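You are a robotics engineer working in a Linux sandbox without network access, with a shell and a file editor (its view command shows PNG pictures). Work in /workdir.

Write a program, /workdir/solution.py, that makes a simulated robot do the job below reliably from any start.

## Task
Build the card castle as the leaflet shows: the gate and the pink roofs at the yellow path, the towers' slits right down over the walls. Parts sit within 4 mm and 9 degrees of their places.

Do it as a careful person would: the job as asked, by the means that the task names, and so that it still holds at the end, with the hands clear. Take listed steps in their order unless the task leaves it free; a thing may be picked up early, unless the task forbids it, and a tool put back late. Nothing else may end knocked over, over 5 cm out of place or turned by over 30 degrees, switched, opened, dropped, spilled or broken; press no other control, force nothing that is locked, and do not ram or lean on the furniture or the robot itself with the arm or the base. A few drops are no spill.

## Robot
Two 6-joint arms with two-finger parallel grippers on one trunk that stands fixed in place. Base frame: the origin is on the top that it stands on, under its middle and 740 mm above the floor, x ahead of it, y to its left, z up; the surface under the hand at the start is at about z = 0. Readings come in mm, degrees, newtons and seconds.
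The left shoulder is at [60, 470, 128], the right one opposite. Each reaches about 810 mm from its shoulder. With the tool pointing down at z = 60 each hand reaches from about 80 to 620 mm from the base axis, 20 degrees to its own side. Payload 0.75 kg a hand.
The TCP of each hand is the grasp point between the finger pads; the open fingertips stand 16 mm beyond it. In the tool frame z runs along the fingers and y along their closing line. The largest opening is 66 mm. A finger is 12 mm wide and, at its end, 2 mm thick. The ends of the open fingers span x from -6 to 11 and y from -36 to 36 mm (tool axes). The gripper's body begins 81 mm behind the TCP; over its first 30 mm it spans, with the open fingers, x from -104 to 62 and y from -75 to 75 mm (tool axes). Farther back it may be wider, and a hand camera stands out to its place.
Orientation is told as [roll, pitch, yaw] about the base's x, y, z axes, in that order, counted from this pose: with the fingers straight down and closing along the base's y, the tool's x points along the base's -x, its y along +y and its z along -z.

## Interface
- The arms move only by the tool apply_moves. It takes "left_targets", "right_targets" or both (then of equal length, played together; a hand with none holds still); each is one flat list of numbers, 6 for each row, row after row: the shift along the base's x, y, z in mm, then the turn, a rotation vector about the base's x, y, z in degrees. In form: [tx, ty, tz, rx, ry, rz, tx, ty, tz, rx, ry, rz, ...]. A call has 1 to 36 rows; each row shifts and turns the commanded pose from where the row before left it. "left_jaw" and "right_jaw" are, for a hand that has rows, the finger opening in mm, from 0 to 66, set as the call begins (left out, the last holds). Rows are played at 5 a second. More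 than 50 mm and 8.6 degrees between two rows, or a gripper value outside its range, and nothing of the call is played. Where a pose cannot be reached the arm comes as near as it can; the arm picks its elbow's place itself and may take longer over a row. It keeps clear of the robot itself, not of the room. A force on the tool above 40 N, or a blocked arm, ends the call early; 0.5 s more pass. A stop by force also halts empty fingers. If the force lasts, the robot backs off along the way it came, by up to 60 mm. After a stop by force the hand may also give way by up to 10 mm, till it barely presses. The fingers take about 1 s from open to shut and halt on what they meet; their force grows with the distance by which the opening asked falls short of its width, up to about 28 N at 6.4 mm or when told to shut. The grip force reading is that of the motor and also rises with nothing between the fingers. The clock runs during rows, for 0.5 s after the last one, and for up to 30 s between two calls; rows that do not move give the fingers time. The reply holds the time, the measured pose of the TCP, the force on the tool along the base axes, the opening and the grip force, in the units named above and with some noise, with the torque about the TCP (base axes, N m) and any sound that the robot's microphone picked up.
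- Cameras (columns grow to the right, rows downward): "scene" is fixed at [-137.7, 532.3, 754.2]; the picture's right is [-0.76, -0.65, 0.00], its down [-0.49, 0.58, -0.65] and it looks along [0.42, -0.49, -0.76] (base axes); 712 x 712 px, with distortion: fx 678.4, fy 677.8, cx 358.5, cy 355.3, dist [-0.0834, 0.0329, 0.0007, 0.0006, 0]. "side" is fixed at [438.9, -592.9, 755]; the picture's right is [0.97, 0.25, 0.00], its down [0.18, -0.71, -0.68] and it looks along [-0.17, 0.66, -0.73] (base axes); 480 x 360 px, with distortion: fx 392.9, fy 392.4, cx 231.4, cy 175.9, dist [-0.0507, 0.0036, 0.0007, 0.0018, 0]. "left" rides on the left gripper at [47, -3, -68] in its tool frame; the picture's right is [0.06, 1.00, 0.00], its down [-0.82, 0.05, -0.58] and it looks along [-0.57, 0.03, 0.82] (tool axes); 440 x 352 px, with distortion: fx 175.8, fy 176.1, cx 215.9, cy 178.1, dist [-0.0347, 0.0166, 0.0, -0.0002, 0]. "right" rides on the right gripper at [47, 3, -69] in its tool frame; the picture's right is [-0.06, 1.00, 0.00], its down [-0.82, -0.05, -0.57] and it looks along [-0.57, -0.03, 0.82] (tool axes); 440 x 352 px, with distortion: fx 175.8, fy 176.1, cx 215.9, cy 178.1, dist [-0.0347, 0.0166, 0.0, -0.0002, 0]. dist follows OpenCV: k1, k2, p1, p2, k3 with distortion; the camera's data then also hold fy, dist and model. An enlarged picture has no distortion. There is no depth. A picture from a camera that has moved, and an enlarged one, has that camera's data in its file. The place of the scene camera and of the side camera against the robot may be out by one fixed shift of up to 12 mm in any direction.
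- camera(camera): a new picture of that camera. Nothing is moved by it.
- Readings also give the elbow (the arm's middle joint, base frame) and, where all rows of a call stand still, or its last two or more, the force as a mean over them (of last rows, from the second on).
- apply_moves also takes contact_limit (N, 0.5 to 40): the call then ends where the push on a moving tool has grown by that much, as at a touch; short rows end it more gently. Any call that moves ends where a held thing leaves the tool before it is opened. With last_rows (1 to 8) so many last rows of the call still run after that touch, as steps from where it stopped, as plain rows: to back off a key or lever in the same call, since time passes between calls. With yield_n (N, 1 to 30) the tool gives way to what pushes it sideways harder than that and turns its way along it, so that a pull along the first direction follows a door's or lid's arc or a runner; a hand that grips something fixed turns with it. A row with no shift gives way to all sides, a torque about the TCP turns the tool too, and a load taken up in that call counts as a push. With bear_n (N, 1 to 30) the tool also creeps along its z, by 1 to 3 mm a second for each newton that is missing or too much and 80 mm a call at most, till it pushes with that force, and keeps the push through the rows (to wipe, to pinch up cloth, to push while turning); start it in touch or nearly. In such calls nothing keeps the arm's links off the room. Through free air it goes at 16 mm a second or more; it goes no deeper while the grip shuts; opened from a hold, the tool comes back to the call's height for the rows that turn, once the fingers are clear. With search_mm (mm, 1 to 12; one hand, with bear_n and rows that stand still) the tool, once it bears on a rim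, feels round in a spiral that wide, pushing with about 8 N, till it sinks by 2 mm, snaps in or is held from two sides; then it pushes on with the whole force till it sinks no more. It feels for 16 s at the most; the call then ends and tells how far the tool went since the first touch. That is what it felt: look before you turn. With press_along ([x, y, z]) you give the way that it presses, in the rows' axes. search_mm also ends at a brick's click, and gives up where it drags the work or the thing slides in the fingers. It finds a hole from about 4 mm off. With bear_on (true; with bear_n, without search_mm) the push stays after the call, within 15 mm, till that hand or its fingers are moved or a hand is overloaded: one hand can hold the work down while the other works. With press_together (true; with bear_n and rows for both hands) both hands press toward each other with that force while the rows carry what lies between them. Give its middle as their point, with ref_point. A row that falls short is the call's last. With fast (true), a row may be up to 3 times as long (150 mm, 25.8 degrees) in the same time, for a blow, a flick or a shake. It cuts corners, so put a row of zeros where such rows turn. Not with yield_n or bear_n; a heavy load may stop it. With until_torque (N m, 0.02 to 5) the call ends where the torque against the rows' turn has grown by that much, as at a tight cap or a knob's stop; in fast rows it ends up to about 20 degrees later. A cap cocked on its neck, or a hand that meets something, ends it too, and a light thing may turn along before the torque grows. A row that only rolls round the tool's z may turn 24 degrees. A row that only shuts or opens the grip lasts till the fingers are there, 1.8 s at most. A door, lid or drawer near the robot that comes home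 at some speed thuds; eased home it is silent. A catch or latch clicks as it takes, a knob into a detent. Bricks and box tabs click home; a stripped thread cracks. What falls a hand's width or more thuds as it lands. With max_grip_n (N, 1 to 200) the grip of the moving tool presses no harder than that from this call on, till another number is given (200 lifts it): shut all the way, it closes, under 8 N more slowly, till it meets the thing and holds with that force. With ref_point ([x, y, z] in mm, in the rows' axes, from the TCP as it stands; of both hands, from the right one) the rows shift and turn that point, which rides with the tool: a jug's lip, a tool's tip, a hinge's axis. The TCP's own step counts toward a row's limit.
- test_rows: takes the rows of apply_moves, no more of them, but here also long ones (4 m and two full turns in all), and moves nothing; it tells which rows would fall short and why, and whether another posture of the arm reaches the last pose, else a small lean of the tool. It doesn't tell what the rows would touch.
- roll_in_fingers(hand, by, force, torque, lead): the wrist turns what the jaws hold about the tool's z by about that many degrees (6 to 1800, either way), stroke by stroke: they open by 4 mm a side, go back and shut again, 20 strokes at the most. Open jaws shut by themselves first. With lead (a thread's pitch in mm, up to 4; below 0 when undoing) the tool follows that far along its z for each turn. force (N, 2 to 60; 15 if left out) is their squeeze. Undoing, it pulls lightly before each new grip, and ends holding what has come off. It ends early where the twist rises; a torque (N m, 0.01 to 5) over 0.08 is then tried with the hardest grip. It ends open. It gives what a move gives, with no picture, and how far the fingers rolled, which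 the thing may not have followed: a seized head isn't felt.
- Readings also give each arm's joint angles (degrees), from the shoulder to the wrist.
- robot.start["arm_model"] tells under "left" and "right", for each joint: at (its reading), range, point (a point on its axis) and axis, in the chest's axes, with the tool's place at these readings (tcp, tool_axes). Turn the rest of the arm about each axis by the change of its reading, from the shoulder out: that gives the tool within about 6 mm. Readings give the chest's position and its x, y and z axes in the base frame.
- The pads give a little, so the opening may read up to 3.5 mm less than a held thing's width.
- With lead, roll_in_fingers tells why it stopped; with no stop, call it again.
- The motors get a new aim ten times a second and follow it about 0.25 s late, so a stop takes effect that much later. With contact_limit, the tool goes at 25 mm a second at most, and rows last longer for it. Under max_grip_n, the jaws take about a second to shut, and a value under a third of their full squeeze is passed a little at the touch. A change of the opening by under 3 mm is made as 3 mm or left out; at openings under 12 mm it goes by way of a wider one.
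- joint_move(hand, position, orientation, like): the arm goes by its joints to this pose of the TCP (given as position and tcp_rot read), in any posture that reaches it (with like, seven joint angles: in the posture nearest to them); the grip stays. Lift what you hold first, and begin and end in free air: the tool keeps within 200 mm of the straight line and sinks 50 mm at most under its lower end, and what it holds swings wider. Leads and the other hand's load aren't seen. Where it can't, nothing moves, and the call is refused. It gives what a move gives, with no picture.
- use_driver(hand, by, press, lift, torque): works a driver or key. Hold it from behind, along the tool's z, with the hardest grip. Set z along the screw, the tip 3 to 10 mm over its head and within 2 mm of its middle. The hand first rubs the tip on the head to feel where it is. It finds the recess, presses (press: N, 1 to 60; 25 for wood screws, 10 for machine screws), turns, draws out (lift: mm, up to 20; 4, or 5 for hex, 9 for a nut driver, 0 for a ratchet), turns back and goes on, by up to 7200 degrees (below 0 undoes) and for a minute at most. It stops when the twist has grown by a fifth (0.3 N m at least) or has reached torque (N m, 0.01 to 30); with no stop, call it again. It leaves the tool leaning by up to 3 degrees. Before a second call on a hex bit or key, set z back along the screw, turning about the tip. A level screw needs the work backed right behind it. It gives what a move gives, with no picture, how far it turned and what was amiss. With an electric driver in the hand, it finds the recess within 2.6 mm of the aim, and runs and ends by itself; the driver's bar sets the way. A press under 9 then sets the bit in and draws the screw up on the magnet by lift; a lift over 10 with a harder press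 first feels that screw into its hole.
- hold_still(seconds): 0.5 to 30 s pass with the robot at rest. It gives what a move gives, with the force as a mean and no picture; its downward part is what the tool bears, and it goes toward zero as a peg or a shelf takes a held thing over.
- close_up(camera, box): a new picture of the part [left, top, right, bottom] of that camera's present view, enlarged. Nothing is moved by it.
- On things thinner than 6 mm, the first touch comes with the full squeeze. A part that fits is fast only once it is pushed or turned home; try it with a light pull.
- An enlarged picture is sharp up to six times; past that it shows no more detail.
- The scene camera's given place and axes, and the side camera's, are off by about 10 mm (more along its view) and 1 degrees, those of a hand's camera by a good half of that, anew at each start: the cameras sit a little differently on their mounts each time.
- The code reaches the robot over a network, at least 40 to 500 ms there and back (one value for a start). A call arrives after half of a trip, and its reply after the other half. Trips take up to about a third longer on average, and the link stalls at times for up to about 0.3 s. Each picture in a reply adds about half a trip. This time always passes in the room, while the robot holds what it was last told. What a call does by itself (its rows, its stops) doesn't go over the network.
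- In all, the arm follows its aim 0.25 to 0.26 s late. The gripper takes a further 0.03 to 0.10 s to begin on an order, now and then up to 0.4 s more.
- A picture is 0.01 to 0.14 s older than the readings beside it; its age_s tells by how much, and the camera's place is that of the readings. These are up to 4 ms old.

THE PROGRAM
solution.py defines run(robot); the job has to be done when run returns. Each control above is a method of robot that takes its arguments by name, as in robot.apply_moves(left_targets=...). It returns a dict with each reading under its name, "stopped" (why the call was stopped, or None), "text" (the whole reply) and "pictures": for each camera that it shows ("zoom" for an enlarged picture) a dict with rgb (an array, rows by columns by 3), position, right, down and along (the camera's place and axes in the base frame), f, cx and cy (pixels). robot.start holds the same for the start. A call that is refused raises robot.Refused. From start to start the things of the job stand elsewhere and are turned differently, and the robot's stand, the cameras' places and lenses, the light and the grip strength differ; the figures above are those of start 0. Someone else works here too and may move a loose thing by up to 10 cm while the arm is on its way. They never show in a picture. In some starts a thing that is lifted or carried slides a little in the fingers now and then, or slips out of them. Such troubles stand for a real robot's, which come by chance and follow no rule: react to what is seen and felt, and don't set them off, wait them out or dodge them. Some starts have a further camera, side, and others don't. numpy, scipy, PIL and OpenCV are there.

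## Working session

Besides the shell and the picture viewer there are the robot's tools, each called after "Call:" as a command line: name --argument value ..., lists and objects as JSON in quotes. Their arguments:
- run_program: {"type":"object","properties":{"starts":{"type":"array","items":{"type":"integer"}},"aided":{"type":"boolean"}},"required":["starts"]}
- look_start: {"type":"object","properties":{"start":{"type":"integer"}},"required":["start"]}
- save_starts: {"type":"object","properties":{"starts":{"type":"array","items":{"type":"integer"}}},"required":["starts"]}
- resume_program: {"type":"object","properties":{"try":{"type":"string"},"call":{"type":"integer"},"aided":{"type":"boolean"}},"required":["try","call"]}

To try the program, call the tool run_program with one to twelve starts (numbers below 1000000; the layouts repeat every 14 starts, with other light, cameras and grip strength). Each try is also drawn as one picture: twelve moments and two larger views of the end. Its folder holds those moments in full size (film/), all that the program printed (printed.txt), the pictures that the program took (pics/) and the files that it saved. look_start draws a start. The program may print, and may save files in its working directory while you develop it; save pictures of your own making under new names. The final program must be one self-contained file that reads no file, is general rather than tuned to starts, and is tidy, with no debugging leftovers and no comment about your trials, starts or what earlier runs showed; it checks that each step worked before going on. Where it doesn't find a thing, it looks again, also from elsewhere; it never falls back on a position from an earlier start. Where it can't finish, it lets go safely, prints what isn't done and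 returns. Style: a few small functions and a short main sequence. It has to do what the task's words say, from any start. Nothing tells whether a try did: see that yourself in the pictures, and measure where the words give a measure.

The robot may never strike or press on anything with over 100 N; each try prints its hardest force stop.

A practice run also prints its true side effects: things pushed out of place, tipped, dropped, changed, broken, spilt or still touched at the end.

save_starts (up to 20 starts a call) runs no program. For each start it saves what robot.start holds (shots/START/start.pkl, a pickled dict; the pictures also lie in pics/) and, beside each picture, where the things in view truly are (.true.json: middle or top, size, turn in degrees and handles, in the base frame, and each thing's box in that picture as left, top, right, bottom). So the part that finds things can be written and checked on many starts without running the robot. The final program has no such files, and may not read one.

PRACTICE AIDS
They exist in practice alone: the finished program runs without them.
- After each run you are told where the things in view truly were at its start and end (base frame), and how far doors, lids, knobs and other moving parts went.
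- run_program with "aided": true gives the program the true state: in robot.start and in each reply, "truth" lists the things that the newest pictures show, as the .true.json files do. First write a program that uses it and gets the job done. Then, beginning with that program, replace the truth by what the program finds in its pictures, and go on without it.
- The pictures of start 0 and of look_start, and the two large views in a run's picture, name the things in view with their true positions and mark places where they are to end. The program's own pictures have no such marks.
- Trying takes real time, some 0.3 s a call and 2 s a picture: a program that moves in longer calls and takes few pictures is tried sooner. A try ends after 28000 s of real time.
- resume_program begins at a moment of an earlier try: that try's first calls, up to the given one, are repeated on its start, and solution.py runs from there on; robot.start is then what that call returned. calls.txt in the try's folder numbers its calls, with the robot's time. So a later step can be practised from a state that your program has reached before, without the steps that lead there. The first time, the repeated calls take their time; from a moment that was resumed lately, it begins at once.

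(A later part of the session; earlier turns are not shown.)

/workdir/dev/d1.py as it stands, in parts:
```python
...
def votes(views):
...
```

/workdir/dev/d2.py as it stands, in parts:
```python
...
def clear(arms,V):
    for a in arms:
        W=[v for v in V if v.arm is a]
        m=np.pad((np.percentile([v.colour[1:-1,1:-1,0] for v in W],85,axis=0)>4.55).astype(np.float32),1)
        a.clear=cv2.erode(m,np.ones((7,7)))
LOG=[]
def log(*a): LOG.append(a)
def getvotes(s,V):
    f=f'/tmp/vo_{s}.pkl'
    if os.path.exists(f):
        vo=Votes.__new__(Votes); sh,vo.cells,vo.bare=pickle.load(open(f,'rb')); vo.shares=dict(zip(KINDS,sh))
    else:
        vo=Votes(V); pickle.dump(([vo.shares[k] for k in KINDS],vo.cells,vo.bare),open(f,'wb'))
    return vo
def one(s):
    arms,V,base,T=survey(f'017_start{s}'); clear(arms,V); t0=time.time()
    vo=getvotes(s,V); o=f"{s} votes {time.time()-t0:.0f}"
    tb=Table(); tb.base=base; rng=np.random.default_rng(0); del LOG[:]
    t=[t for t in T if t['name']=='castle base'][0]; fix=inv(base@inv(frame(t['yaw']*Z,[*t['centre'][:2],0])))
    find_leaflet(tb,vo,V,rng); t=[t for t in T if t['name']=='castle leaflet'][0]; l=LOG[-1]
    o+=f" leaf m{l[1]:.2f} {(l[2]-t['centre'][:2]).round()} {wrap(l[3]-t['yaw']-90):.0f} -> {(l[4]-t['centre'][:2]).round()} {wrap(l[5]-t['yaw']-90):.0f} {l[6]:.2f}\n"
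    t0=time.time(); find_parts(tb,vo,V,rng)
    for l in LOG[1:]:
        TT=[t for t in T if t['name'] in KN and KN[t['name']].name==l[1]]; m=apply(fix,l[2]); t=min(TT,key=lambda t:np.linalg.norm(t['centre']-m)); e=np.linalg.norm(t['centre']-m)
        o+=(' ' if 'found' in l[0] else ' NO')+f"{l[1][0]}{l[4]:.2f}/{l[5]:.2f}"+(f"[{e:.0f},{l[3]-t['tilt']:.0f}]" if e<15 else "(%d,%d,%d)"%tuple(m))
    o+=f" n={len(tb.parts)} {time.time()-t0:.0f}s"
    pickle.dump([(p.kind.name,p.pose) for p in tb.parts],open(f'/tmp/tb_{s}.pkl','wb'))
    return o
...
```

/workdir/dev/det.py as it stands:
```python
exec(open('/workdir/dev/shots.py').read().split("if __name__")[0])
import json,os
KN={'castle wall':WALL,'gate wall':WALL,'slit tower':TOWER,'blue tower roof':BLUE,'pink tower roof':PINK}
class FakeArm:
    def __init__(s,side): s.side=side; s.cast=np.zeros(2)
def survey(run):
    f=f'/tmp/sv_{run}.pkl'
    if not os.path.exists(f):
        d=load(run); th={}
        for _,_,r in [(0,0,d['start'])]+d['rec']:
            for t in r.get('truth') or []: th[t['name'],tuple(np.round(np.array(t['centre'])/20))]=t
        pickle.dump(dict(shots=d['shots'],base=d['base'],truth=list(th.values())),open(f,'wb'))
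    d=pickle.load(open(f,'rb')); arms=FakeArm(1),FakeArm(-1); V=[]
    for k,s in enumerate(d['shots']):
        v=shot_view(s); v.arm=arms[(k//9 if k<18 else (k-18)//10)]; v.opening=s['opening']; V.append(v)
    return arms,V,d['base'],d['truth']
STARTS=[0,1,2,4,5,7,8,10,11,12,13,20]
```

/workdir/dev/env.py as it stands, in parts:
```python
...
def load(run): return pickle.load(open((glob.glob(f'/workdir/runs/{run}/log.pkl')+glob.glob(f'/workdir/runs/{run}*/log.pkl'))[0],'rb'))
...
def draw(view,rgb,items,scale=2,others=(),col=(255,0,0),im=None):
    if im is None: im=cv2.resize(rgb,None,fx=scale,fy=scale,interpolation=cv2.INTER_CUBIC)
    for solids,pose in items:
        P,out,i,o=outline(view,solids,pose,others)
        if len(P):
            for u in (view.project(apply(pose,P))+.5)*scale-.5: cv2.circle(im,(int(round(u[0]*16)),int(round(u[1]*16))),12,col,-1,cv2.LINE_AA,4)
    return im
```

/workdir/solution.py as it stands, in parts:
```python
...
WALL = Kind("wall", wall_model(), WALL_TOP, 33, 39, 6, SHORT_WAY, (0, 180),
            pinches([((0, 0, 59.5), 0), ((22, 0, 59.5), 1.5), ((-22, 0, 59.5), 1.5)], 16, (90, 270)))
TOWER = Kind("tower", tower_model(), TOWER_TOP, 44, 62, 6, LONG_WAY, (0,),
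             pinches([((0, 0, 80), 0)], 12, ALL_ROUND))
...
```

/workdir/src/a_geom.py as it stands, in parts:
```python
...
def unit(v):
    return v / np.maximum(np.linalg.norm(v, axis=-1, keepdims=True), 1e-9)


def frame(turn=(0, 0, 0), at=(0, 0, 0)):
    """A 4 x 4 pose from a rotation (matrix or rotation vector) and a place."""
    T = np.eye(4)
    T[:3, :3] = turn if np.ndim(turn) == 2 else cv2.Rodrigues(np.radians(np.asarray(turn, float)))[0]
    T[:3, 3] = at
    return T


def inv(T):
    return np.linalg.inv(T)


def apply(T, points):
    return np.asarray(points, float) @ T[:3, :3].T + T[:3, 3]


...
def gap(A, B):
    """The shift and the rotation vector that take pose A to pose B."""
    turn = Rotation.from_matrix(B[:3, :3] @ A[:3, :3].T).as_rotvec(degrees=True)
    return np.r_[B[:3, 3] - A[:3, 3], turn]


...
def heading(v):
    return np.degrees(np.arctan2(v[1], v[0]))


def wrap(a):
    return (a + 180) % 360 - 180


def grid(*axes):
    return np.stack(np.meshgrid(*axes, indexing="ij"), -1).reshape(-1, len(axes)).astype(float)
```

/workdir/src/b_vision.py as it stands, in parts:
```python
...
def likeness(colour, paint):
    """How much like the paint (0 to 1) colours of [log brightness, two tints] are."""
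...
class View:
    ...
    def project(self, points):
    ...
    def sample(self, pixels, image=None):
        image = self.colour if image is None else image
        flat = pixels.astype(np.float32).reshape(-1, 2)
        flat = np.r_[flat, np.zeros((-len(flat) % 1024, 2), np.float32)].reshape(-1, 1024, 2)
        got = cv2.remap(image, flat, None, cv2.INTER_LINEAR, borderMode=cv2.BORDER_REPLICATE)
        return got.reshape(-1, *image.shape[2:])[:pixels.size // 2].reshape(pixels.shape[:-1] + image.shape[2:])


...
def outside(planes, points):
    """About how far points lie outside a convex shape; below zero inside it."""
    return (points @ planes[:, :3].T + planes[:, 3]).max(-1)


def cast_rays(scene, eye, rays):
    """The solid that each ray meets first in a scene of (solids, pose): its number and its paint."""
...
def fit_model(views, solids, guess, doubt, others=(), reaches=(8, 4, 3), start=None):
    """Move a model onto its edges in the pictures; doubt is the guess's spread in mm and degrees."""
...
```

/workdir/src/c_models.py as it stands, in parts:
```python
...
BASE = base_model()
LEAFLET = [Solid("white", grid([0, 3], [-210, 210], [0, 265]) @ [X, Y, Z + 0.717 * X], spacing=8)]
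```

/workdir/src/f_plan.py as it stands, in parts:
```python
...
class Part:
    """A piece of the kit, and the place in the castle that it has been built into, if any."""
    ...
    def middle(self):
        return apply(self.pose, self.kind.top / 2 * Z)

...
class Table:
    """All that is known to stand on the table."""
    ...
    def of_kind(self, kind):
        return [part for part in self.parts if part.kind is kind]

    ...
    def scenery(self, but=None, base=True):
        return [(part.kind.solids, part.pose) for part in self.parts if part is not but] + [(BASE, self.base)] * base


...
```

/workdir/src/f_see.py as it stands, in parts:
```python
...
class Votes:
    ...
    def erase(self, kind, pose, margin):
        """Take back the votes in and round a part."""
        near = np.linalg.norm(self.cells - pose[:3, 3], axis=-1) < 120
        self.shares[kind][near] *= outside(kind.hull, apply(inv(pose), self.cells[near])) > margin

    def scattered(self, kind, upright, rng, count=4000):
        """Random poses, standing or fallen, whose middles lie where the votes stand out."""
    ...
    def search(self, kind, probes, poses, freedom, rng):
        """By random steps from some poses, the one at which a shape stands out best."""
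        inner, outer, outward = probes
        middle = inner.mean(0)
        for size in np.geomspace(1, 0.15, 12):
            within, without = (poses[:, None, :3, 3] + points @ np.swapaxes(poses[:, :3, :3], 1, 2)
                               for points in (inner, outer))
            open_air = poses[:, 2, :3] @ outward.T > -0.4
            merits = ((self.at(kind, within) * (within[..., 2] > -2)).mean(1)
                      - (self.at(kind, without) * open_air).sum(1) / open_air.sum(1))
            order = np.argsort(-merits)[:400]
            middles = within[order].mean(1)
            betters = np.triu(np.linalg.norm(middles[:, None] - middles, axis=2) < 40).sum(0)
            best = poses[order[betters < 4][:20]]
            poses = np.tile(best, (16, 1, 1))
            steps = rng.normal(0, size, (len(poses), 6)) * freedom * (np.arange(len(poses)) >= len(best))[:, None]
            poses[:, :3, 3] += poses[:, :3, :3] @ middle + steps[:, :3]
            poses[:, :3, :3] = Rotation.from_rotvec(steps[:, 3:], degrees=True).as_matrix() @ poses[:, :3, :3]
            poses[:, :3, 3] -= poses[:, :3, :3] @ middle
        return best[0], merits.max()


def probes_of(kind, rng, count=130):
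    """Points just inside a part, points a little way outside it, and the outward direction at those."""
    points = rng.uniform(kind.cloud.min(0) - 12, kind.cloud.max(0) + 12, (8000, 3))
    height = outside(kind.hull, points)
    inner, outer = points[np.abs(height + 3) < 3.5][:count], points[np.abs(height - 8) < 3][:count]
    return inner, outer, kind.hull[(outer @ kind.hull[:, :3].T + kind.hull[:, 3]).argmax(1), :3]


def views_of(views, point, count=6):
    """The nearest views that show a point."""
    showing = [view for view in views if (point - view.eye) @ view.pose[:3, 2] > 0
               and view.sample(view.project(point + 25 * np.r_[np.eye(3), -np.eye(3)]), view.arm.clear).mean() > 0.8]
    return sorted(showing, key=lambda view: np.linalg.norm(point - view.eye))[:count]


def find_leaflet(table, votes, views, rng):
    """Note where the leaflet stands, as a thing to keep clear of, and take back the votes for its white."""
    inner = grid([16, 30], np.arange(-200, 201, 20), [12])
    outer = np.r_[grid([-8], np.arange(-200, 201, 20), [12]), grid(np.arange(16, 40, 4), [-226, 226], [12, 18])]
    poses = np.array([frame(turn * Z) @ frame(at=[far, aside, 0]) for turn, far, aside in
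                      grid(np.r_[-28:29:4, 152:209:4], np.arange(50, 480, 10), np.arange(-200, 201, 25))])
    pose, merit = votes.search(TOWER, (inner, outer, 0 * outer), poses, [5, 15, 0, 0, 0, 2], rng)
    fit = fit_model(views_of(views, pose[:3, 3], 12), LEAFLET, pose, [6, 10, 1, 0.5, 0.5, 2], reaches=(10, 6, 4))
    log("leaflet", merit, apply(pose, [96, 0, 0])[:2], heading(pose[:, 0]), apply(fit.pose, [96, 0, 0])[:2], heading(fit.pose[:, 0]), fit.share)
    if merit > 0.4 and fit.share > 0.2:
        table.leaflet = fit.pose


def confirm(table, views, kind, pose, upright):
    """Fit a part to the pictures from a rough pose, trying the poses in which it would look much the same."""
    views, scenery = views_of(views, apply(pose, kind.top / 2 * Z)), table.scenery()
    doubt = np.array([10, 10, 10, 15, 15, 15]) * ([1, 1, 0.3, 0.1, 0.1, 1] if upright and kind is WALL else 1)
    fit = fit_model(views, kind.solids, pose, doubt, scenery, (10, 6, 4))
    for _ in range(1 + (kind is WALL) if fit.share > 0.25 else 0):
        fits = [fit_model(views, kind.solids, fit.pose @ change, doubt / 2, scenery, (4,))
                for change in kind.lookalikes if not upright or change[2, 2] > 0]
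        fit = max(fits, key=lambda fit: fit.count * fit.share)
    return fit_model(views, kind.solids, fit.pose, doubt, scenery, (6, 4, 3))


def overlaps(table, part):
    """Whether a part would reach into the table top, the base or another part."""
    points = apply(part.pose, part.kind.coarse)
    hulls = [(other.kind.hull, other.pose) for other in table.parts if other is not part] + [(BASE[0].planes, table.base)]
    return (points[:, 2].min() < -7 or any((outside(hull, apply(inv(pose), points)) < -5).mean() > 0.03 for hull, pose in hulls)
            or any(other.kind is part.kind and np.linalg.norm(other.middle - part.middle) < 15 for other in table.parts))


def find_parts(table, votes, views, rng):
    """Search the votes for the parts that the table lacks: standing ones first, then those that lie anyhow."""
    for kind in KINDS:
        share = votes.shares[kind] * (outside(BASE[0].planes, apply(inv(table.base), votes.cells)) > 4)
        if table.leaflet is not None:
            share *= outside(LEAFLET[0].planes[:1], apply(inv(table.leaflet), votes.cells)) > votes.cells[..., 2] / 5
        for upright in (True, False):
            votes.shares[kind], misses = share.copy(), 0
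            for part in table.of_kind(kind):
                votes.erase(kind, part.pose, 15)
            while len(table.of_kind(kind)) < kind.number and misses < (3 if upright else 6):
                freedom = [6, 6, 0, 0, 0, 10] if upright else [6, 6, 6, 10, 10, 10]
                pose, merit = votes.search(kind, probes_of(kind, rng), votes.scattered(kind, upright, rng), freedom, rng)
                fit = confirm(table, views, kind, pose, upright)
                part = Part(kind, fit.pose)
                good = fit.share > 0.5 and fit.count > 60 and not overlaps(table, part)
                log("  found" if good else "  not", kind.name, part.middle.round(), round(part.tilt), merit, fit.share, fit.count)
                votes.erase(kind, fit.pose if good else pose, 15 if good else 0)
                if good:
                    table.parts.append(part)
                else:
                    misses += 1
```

```bash
cd /workdir; cat > /tmp/p.py <<'E'
import re
def sub(f,a,b):
    s=open(f).read(); assert s.count(a)==1,(f,a,s.count(a)); open(f,'w').write(s.replace(a,b))
def block(f,start,end,new):
    s=open(f).read(); i=s.index(start); j=s.index(end,i+1) if end else len(s); open(f,'w').write(s[:i]+new+s[j:])
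E
cat > /tmp/q.py <<'E'
exec(open('/tmp/p.py').read())
block('src/f_see.py','def find_leaflet','def confirm','''def find_leaflet(table, votes, views, rng):
    """Note where the leaflet stands, as a thing to keep clear of: a white slope with green in its pictures."""
    inner = grid([16, 30], np.arange(-200, 201, 20), [12])
    outer = np.r_[grid([-8], np.arange(-200, 201, 20), [12]), grid(np.arange(16, 40, 4), [-226, 226], [12, 18])]
    found = []
    for ahead in (0, 180):
        poses = np.array([frame((ahead + turn) * Z) @ frame(at=[far, aside, 0]) for turn, far, aside in
                          grid(np.arange(-28, 29, 4), np.arange(50, 480, 10), np.arange(-200, 201, 25))])
        pose, merit = votes.search(TOWER, (inner, outer, 0 * outer), poses, [5, 15, 0, 0, 0, 2], rng)
        near, face = views_of(views, pose[:3, 3], 12), apply(pose, Table.LEAFLET_CLOUD)
        fit = fit_model(near, LEAFLET, pose, [6, 10, 1, 0.5, 0.5, 2], reaches=(10, 6, 4))
        green = sum((likeness(view.sample(view.project(face)), "green") > 0.5) * view.sample(view.project(face), view.arm.clear)
                    for view in near)
        log("leaflet", merit, apply(fit.pose, [96, 0, 0])[:2], heading(fit.pose[:, 0]), fit.share, np.sum(green) / max(1, len(near)))
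        if merit > 0.3:
            found.append((np.sum(green) / max(1, len(near)), fit.pose))
    table.leaflet = max(found, key=lambda pair: pair[0], default=(0, None))[1]


''')
sub('dev/d2.py','''l=LOG[-1]
    o+=f" leaf m{l[1]:.2f} {(l[2]-t['centre'][:2]).round()} {wrap(l[3]-t['yaw']-90):.0f} -> {(l[4]-t['centre'][:2]).round()} {wrap(l[5]-t['yaw']-90):.0f} {l[6]:.2f}\\n"
''','''
    for l in LOG: o+=f" leaf m{l[1]:.2f} {(l[2]-t['centre'][:2]).round()} {wrap(l[3]-t['yaw']-90):.0f} s{l[4]:.2f} g{l[5]:.0f}"
    o+='\\n'; del LOG[1:]
    if len(sys.argv)>2: return o[:-1]
''')
E
python3 /tmp/q.py; OMP_NUM_THREADS=1 python3 dev/d2.py STARTS L
```

```text
0 votes 0 leaf m0.50 [ 694. -306.] 177 s0.57 g0 leaf m0.61 [ 1. -2.] -0 s0.49 g19
1 votes 0 leaf m0.52 [-4.  2.] -0 s0.56 g27 leaf m0.55 [-616.  334.] -176 s0.56 g0
2 votes 0 leaf m0.63 [5. 8.] 0 s0.63 g31 leaf m0.58 [-602. -169.] 173 s0.51 g0
4 votes 0 leaf m0.72 [3. 3.] 0 s0.65 g17 leaf m0.53 [-667.  232.] 172 s0.48 g0
5 votes 0 leaf m0.65 [1. 3.] 0 s0.61 g21 leaf m0.54 [-643.  312.] 176 s0.53 g0
7 votes 0 leaf m0.45 [ 659. -318.] -178 s0.50 g0 leaf m0.43 [11. -1.] 1 s0.32 g15
8 votes 0 leaf m0.69 [-1. -3.] 1 s0.62 g26 leaf m0.56 [-655.  352.] -161 s0.49 g0
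10 votes 0 leaf m0.65 [-4. -7.] -1 s0.69 g28 leaf m0.51 [-633.  297.] -175 s0.54 g0
11 votes 0 leaf m0.66 [-1.  1.] 0 s0.64 g27 leaf m0.54 [-593. -146.] 175 s0.49 g0
12 votes 0 leaf m0.64 [-4. -2.] -1 s0.61 g31 leaf m0.58 [-605.  233.] -165 s0.57 g0
13 votes 0 leaf m0.63 [ -0. -13.] -1 s0.64 g23 leaf m0.55 [-683. -154.] 173 s0.44 g0
20 votes 0 leaf m0.65 [-6.  8.] 0 s0.60 g22 leaf m0.55 [-631.  179.] 169 s0.57 g0
```

```bash
cd /workdir; cat > /tmp/q.py <<'E'
exec(open('/tmp/p.py').read())
block('src/f_see.py','def find_leaflet','def confirm','''def find_leaflet(votes, views, rng):
    """The pose of the leaflet, as a thing to keep clear of: a white slope with green in its pictures."""
    inner = grid([16, 30], np.arange(-200, 201, 20), [12])
    outer = np.r_[grid([-8], np.arange(-200, 201, 20), [12]), grid(np.arange(16, 40, 4), [-226, 226], [12, 18])]
    best = 3, None
    for ahead in (0, 180):
        poses = np.array([frame((ahead + turn) * Z) @ frame(at=[far, aside, 0]) for turn, far, aside in
                          grid(np.arange(-28, 29, 4), np.arange(50, 480, 10), np.arange(-200, 201, 25))])
        pose = votes.search(TOWER, (inner, outer, 0 * outer), poses, [5, 15, 0, 0, 0, 2], rng)[0]
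        near, green = views_of(views, pose[:3, 3], 12), 0
        for view in near:
            pixels = view.project(apply(pose, Table.LEAFLET_CLOUD))
            green += (likeness(view.sample(pixels), "green") > 0.5) @ view.sample(pixels, view.arm.clear) / len(near)
        if green > best[0]:
            best = green, fit_model(near, LEAFLET, pose, [6, 10, 1, 0.5, 0.5, 2], reaches=(10, 6, 4)).pose
    return best[1]


''')
sub('dev/d2.py','''find_leaflet(tb,vo,V,rng); t=[t for t in T if t['name']=='castle leaflet'][0]; 
    for l in LOG: o+=f" leaf m{l[1]:.2f} {(l[2]-t['centre'][:2]).round()} {wrap(l[3]-t['yaw']-90):.0f} s{l[4]:.2f} g{l[5]:.0f}"
    o+='\\n'; del LOG[1:]
    if len(sys.argv)>2: return o[:-1]
''','''tb.leaflet=find_leaflet(vo,V,rng); t=[t for t in T if t['name']=='castle leaflet'][0]
    o+=f" {(apply(tb.leaflet,[96,0,0])-t['centre'])[:2].round()}"; LOG.append(0)
''')
sub('src/f_see.py','(3 if upright else 6)','(4 if upright else 10)')
sub('src/f_see.py','fit.share > 0.5 and fit.count > 60','fit.share > (0.6 if kind is TOWER else 0.5) and fit.count > 60')
E
python3 /tmp/q.py; OMP_NUM_THREADS=1 python3 dev/d2.py [0,1,2,4,7,12]
```

```text
0 votes 0 [ 1. -2.] b0.63/0.92[3,1] b0.61/0.84[3,1] p0.64/0.87[4,1] p0.66/0.91[2,1] w0.27/0.55[5,3] w0.29/0.71[4,1] w0.27/0.66[4,0] w0.13/0.69[3,0] t0.53/0.75[2,0] t0.46/0.78[2,0] t0.42/0.85[3,0] NOt0.22/0.53(-93,-73,48) NOt0.19/0.18(-15,187,51) NOt0.19/0.13(23,204,48) NOt0.18/0.12(-67,196,50) t0.45/0.76[2,0] n=12 16s
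1 votes 0 [-4.  2.] b0.54/0.80[3,2] b0.49/0.80[3,1] p0.63/0.95[4,3] p0.60/0.77[2,2] w0.34/0.76[1,1] w0.31/0.64[6,1] w0.32/0.67[2,0] w0.30/0.74[2,1] t0.50/0.79[1,0] t0.46/0.85[0,0] NOt0.25/0.23(271,-312,52) NOt0.31/0.18[8,-49] NOt0.27/0.16(300,-176,46) NOt0.33/0.24(316,-129,60) t0.52/0.87[2,-1] t0.44/0.79[2,0] n=12 16s
2 votes 0 [5. 8.] b0.63/0.75[1,2] b0.46/0.80[0,0] p0.55/0.86[1,1] p0.56/0.99[2,1] w0.35/0.63[2,1] w0.37/0.72[1,1] w0.24/0.68[2,5] w0.25/0.74[1,1] t0.50/0.78[4,0] t0.48/0.84[1,1] NOt0.32/0.22(144,106,43) NOt0.29/0.15(136,57,77) NOt0.25/0.31(288,-291,41) NOt0.25/0.20(342,-291,53) t0.56/0.97[3,-1] t0.55/0.75[1,0] n=12 17s
4 votes 0 [3. 3.] b0.58/0.81[6,-5] b0.54/0.82[4,1] p0.57/0.76[4,0] p0.54/0.86[3,4] w0.35/0.73[4,1] w0.33/0.81[5,3] NOw0.19/0.46[6,1] NOw0.27/0.42[12,2] NOw0.27/0.49[5,2] NOw0.25/0.21(-18,294,36) NOw0.53/0.30(-17,246,40) NOw0.48/0.40(0,264,63) NOw0.43/0.40(29,287,39) NOw0.38/0.33(-24,297,22) NOw0.38/0.41[9,121] NOw0.36/0.38[12,116] NOw0.31/0.48(20,252,19) NOw0.27/0.38(-12,278,48) NOw0.26/0.38[12,34] NOw0.24/0.35[12,126] t0.54/0.72[1,0] t0.52/0.74[1,0] t0.47/0.74[1,0] t0.45/0.74[2,0] n=10 25s
7 votes 0 [11. -1.] b0.56/0.94[3,2] b0.56/0.89[0,4] p0.66/0.82[1,1] p0.61/0.88[2,3] w0.29/0.62[1,1] w0.26/0.60[2,1] w0.14/0.62[5,0] w0.12/0.56[4,1] t0.45/0.79[1,0] t0.45/0.80[1,0] t0.37/0.79[2,0] NOt0.25/0.50[4,-41] NOt0.17/0.38(-63,275,35) NOt0.18/0.12(389,415,47) NOt0.21/0.08(386,371,57) t0.40/0.77[2,0] n=12 17s
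12 votes 0 [-4. -2.] b0.56/0.74[1,1] b0.52/0.77[2,1] p0.60/0.84[2,0] p0.60/0.91[3,3] w0.31/0.64[1,1] w0.27/0.55[1,2] w0.26/0.58[1,1] w0.20/0.80[3,1] t0.48/0.80[1,1] NOt0.31/0.18(196,-108,42) NOt0.37/0.18(199,-63,69) NOt0.26/0.21(236,382,47) NOt0.31/0.23(219,430,39) t0.60/0.81[0,0] t0.53/0.86[3,0] NOt0.49/0.23(165,7,32) NOt0.41/0.36(159,53,24) NOt0.28/0.10(387,113,116) NOt0.28/0.15(367,59,105) NOt0.28/0.00(-69,173,60) NOt0.31/0.18(387,142,62) NOt0.30/0.08(-71,239,40) NOt0.28/0.20(236,-354,63) NOt0.28/0.00(-92,-265,50) NOt0.32/0.01(-80,134,51) n=11 25s
```

```bash
cd /workdir; cat > dev/d3.py <<'E'
exec(open('/workdir/dev/d2.py').read().split("def one")[0])
s=int(sys.argv[1]); pt=np.array(eval(sys.argv[2]),float)
arms,V,base,T=survey(f'017_start{s}'); clear(arms,V)
items=[({k.name:k for k in KINDS}[n].solids,p) for n,p in pickle.load(open(f'/tmp/tb_{s}.pkl','rb'))]
ims=[]
for v in views_of(V,pt,6):
    im=draw(v,v.picture['rgb'],items,3,items[:0]); u=(v.project(pt)*3).astype(int)
    x=np.clip(u[0]-190,0,im.shape[1]-380); y=np.clip(u[1]-150,0,im.shape[0]-300); ims.append(im[y:y+300,x:x+380])
PL.grid(ims,3,'/tmp/a.png')
E
python3 dev/d3.py 4 10,260,38; cp /tmp/a.png /tmp/b.png;  python3 dev/d3.py 12 198,-82,35
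```

```text
(no output)
```

View /tmp/b.png

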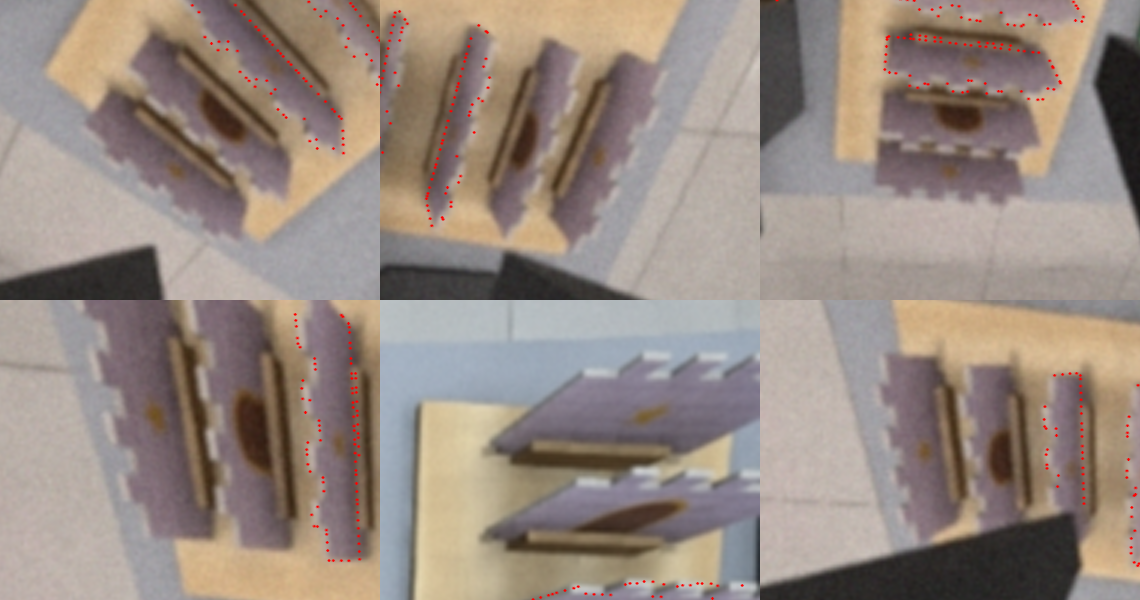

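View /tmp/a.png

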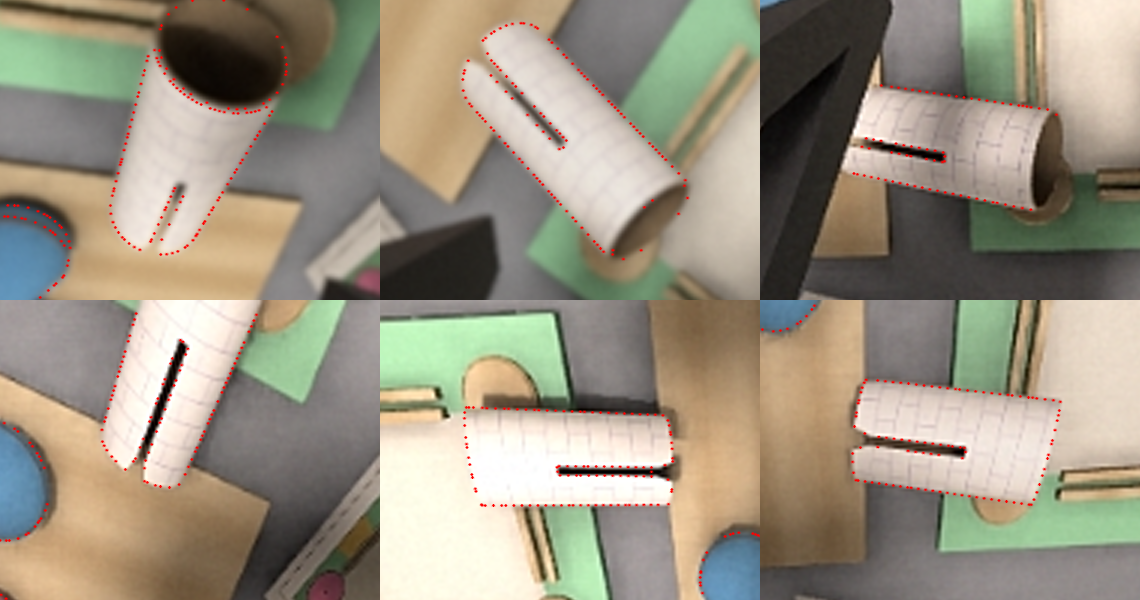

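```bash
cd /workdir; cat > /tmp/q.py <<'E'
exec(open('/tmp/p.py').read())
block('src/f_see.py','def find_parts',None,'''def find_parts(table, views, votes, rng):
    """Search the votes for the parts that the table lacks: standing ones first, then those that lie anyhow."""
    possible = outside(BASE[0].planes, apply(inv(table.base), votes.cells)) > 4
    if table.leaflet is not None:
        cells = apply(inv(table.leaflet), votes.cells)
        possible &= (cells[..., 0] < 0.47 * cells[..., 2]) | (np.abs(cells[..., 1]) > 230)
    for kind in KINDS:
        share = votes.shares[kind] * possible
        for upright in (True, False):
            votes.shares[kind], misses = share.copy(), 0
            for part in table.of_kind(kind):
                votes.erase(kind, part.pose, 15)
            while len(table.of_kind(kind)) < kind.number and misses < (4 if upright else 10):
                freedom = [6, 6, 0, 0, 0, 10] if upright else [6, 6, 6, 10, 10, 10]
                pose = votes.search(kind, probes_of(kind, rng), votes.scattered(kind, upright, rng), freedom, rng)
                fit = confirm(table, views, Part(kind, pose), upright)
                part = Part(kind, fit.pose)
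                good = fit.share > (0.42 if upright and kind is WALL else 0.58) and fit.count > 60 and not overlaps(table, part)
                log("  found" if good else "  not", kind.name, part.middle.round(), round(part.tilt), 0, fit.share, fit.count)
                votes.erase(kind, fit.pose if good else pose, 15 if good else 0)
                if good:
                    table.parts.append(part)
                else:
                    misses += 1


def door_darkness(table, views, wall):
    """By how much the wall's faces are darker where a gate has its door than to the sides of that."""
    points, lights = apply(wall.pose, grid([-30, -7, 7, 30], [0], [18, 22, 26])), []
    for view in views_of(views, wall.middle, 10):
        scene = [(WALL.solids, wall.pose), *table.scenery(but=wall)]
        number = cast_rays(scene, view.eye, unit(points - view.eye))[0].reshape(4, 3)
        light = view.sample(view.project(points))[:, 0].reshape(4, 3)
        if abs(unit(wall.middle - view.eye) @ wall.pose[:3, 1]) > 0.15:
            lights += list(([1, -1, -1, 1] @ light / 2)[(number == 0).all(0)])
    return np.median(lights) if lights else 0.0
''')
sub('src/f_see.py','''def confirm(table, views, kind, pose, upright):''','''def confirm(table, views, part, upright):''')
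sub('src/f_see.py','''    views, scenery = views_of(views, apply(pose, kind.top / 2 * Z)), table.scenery()''','''    kind, views, scenery = part.kind, views_of(views, part.middle), table.scenery(but=part)''')
sub('src/f_see.py','fit = fit_model(views, kind.solids, pose, doubt, scenery, (10, 6, 4))','fit = fit_model(views, kind.solids, part.pose, doubt, scenery, (10, 6, 4))')
sub('src/f_see.py','return best[0], merits.max()','return best[0]')
sub('src/f_see.py','[5, 15, 0, 0, 0, 2], rng)[0]','[5, 15, 0, 0, 0, 2], rng)')
sub('dev/d2.py','find_parts(tb,vo,V,rng)','find_parts(tb,V,vo,rng)')
sub('dev/d2.py','''    o+=f" n=''','''    for w in tb.of_kind(WALL):
        f=confirm(tb,V,w,True); w.pose=f.pose; t=min([t for t in T if KN.get(t['name']) is WALL],key=lambda t:np.linalg.norm(t['centre']-apply(fix,w.middle))); o+=f" |{t['name'][0]}{door_darkness(tb,V,w):.2f}/{f.share:.2f}[{np.linalg.norm(t['centre']-apply(fix,w.middle)):.0f}]"
    o+=f" n=''')
sub('dev/d2.py','''        o+=(' ' if''','''        if l[0]=='  not' and e>15 and l[5]<.4: continue
        o+=(' ' if''')
sub('dev/d2.py','{l[4]:.2f}/{l[5]:.2f}','{l[5]*100:.0f}')
E
python3 /tmp/q.py; OMP_NUM_THREADS=1 python3 dev/d2.py STARTS
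```

```text
0 votes 0 [ 1. -2.] b92[3,1] b84[3,1] p87[4,1] p91[2,1] w55[5,3] w73[4,1] w63[4,1] w70[3,0] t74[2,0] t79[2,0] t88[4,0] NOt51(-93,-73,48) NOt52(214,-41,22) t79[2,0] |c0.05/0.58[5] |c0.03/0.70[4] |g0.66/0.64[4] |c0.04/0.78[3] n=12 22s
1 votes 0 [-4.  2.] b80[3,2] b80[3,1] p95[4,3] p77[2,2] w76[1,1] w64[6,1] w67[2,0] w74[2,1] t78[2,0] t82[0,0] NOt17[8,-49] t79[2,0] t88[2,-1] |c0.04/0.77[1] |c0.06/0.63[6] |c0.05/0.71[2] |g0.72/0.73[1] n=12 21s
2 votes 0 [5. 8.] b75[1,2] b80[0,0] p86[1,1] p99[2,1] w63[2,1] w72[1,1] w64[5,1] w65[1,2] t78[4,0] t85[1,1] t97[3,-1] t76[1,0] |c0.02/0.63[3] |c0.06/0.73[2] |c0.04/0.69[5] |g0.72/0.73[1] n=12 22s
4 votes 0 [3. 3.] b81[6,-5] b82[4,1] p76[4,0] p86[3,4] w73[4,1] w81[5,3] w46[6,1] w42[9,0] t68[1,0] t75[1,1] t73[3,0] t77[1,0] |c0.04/0.71[5] |c0.06/0.74[5] |c0.05/0.68[1] |g0.19/0.40[10] n=12 16s
5 votes 0 [1. 3.] b73[2,2] b78[1,1] p86[4,-3] p72[2,1] w63[1,1] w62[1,2] w79[1,1] NOw53[2,1] w82[2,2] t80[1,1] t79[2,1] t90[2,0] t80[1,-1] |g0.72/0.63[1] |c0.06/0.63[2] |c0.05/0.79[2] |c0.07/0.82[2] n=12 20s
7 votes 0 [11. -1.] b94[3,2] b89[0,4] p82[1,1] p88[2,3] w62[1,1] w61[2,1] w56[1,0] w61[4,1] t80[1,0] t81[1,0] t79[2,0] NOt52[5,-39] t79[2,0] |c0.06/0.55[4] |c0.05/0.62[3] |g0.56/0.59[1] |c0.03/0.60[5] n=12 20s
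8 votes 0 [-1. -3.] b78[2,2] b77[2,-1] p95[3,5] p85[1,1] w59[3,1] w68[2,3] w67[2,1] w64[3,1] t81[1,1] t82[2,1] t73[2,1] t73[1,0] |c0.06/0.62[4] |c0.06/0.71[2] |g0.71/0.69[2] |c0.12/0.61[2] n=12 13s
10 votes 0 [-4. -7.] b83[3,0] b82[3,1] p85[3,1] p74[3,-2] w77[4,2] w65[3,2] w66[2,1] w80[2,1] t83[2,1] t88[3,0] t80[1,0] t96[2,0] |c0.06/0.77[4] |c0.05/0.70[2] |g0.70/0.65[1] |c-0.09/0.80[2] n=12 18s
11 votes 0 [-1.  1.] b74[1,1] b77[2,1] p83[2,1] p83[2,2] w81[1,1] w74[4,2] w68[3,5] w72[1,1] t82[1,0] t91[0,0] t78[2,0] t80[0,1] |c0.04/0.82[1] |c0.04/0.72[4] |c0.07/0.74[5] |g0.72/0.71[2] n=12 15s
12 votes 0 [-4. -2.] b74[1,1] b77[2,1] p84[2,0] p91[3,3] w65[1,1] w53[1,2] w57[1,1] w78[3,1] t79[1,1] t81[0,0] t87[3,1] t90[1,-1] |c0.05/0.67[3] |c0.05/0.56[2] |g0.71/0.56[1] |c0.04/0.82[3] n=12 13s
13 votes 0 [ -0. -13.] b75[1,2] b82[2,1] p87[1,1] p92[1,2] w74[3,1] w73[5,2] w66[1,1] w70[1,1] t88[1,0] t87[1,0] t80[3,1] t78[1,1] |c0.03/0.75[3] |c0.06/0.73[5] |c0.06/0.71[2] |g0.71/0.67[1] n=12 13s
20 votes 0 [-6.  8.] b74[3,2] b83[3,0] p99[4,6] p77[1,1] w81[3,1] w68[3,3] w65[3,1] w82[4,1] t83[1,0] t85[2,0] t88[2,0] t78[3,0] |c0.04/0.80[3] |c0.07/0.67[3] |g0.69/0.64[3] |c-0.09/0.83[4] n=12 11s
```

```bash
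cd /workdir; cat > dev/d4.py <<'E'
exec(open('/workdir/dev/d2.py').read().split("def one")[0])
ims=[]
for s in STARTS:
    vo=getvotes(s,None); b=vo.bare
    ok=cv2.erode((b>.5).astype(np.uint8),cv2.getStructuringElement(cv2.MORPH_ELLIPSE,(13,13)),borderValue=0)
    im=np.dstack([b*255,b*255*(1-ok),b*255*(1-ok)]).astype(np.uint8)[::-1,::-1]
    im=cv2.resize(im,None,fx=2,fy=2,interpolation=0); cv2.putText(im,str(s),(3,14),0,.5,(255,255,0)); ims.append(im)
PL.grid(ims,4,'/tmp/a.png')
E
python3 dev/d4.py
```

```text
(no output)
```

View /tmp/a.png

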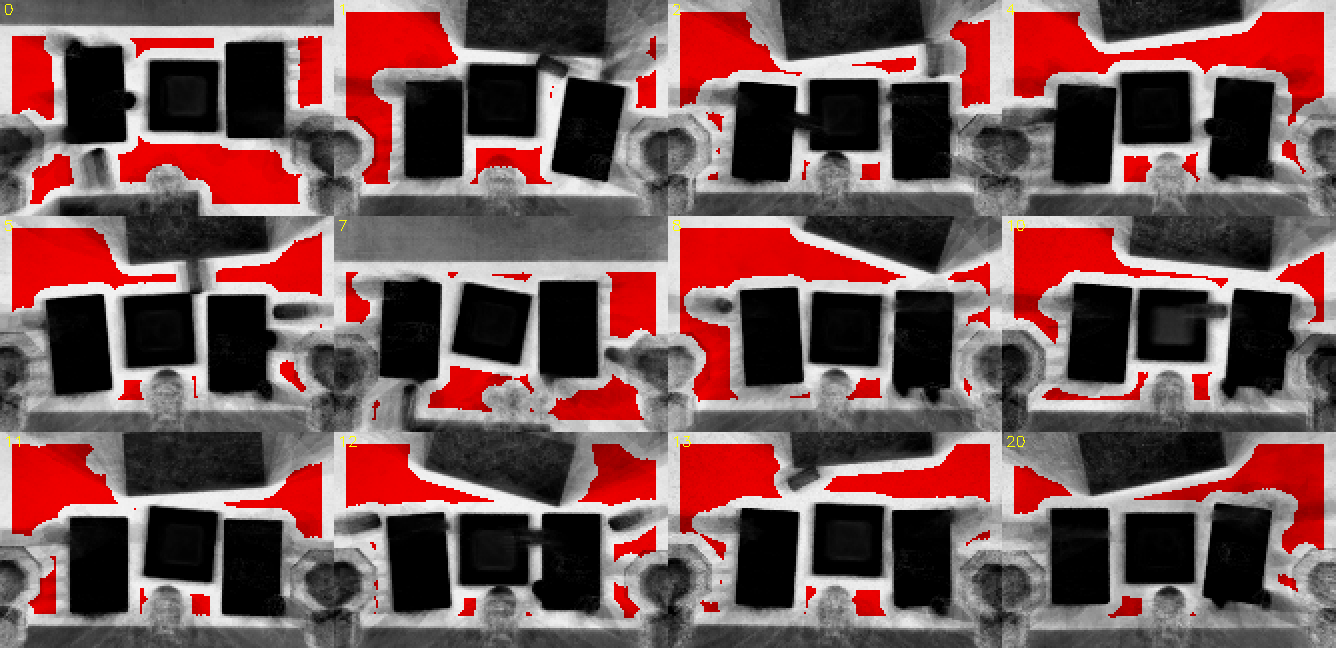

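```bash
cd /workdir; cat > dev/d5.py <<'E'
exec(open('/workdir/dev/d2.py').read().split("def one")[0])
def one(s):
    arms,V,base,T=survey(f'017_start{s}'); clear(arms,V); tb=Table(); tb.base=base
    t=[t for t in T if t['name']=='castle base'][0]; fix=inv(base@inv(frame(t['yaw']*Z,[*t['centre'][:2],0])))
    tb.parts=[Part({k.name:k for k in KINDS}[n],p) for n,p in pickle.load(open(f'/tmp/tb_{s}.pkl','rb'))]; o=f"{s}"
    for p in tb.of_kind(TOWER):
        t=min([t for t in T if t['name']=='slit tower'],key=lambda t:np.linalg.norm(t['centre']-apply(fix,p.middle)))
        W=views_of(V,p.middle); F=[fit_model(W,TOWER.solids,p.pose@c,[5,5,5,7,7,7],tb.scenery(but=p),(4,)) for c in TOWER.lookalikes]
        sc=np.array([f.count*f.share for f in F]); far=np.array([np.linalg.norm(gap(p.pose,f.pose)[3:])>20 for f in F])
        o+=f"  t{t['tilt']:.0f} d{wrap(heading((fix@p.pose)[:,0])-t['yaw']):.0f} m{sc[far].max()/sc[0]:.2f}"
    return o
with Pool(2) as P: print(*P.map(one,STARTS),sep='\n')
E
OMP_NUM_THREADS=1 python3 dev/d5.py
```

```text
0  t0 d-1 m1.02  t0 d0 m0.77  t0 d0 m0.82  t90 d179 m0.99
1  t0 d0 m0.97  t0 d-146 m1.07  t90 d-2 m0.97  t58 d-1 m0.71
2  t0 d88 m0.96  t0 d-0 m0.79  t90 d1 m0.61  t75 d139 m0.98
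4  t0 d-2 m0.94  t0 d108 m1.15  t9 d91 m1.02  t0 d-133 m1.07
5  t0 d95 m1.24  t0 d76 m0.99  t90 d-1 m1.02  t90 d-0 m0.98
7  t0 d0 m0.71  t0 d0 m0.88  t0 d0 m0.70  t90 d1 m1.02
8  t0 d1 m0.88  t0 d1 m0.94  t0 d-85 m1.02  t0 d-0 m0.86
10  t0 d0 m0.84  t0 d1 m0.89  t0 d1 m0.89  t78 d1 m0.63
11  t0 d90 m0.97  t0 d-1 m0.89  t0 d-0 m0.95  t0 d36 m0.97
12  t0 d6 m0.94  t75 d0 m1.02  t90 d1 m0.90  t90 d0 m1.00
13  t0 d-0 m0.95  t0 d-0 m0.86  t0 d-1 m0.93  t90 d0 m0.94
20  t0 d1 m0.93  t0 d1 m0.97  t0 d-0 m0.95  t0 d1 m0.86
```

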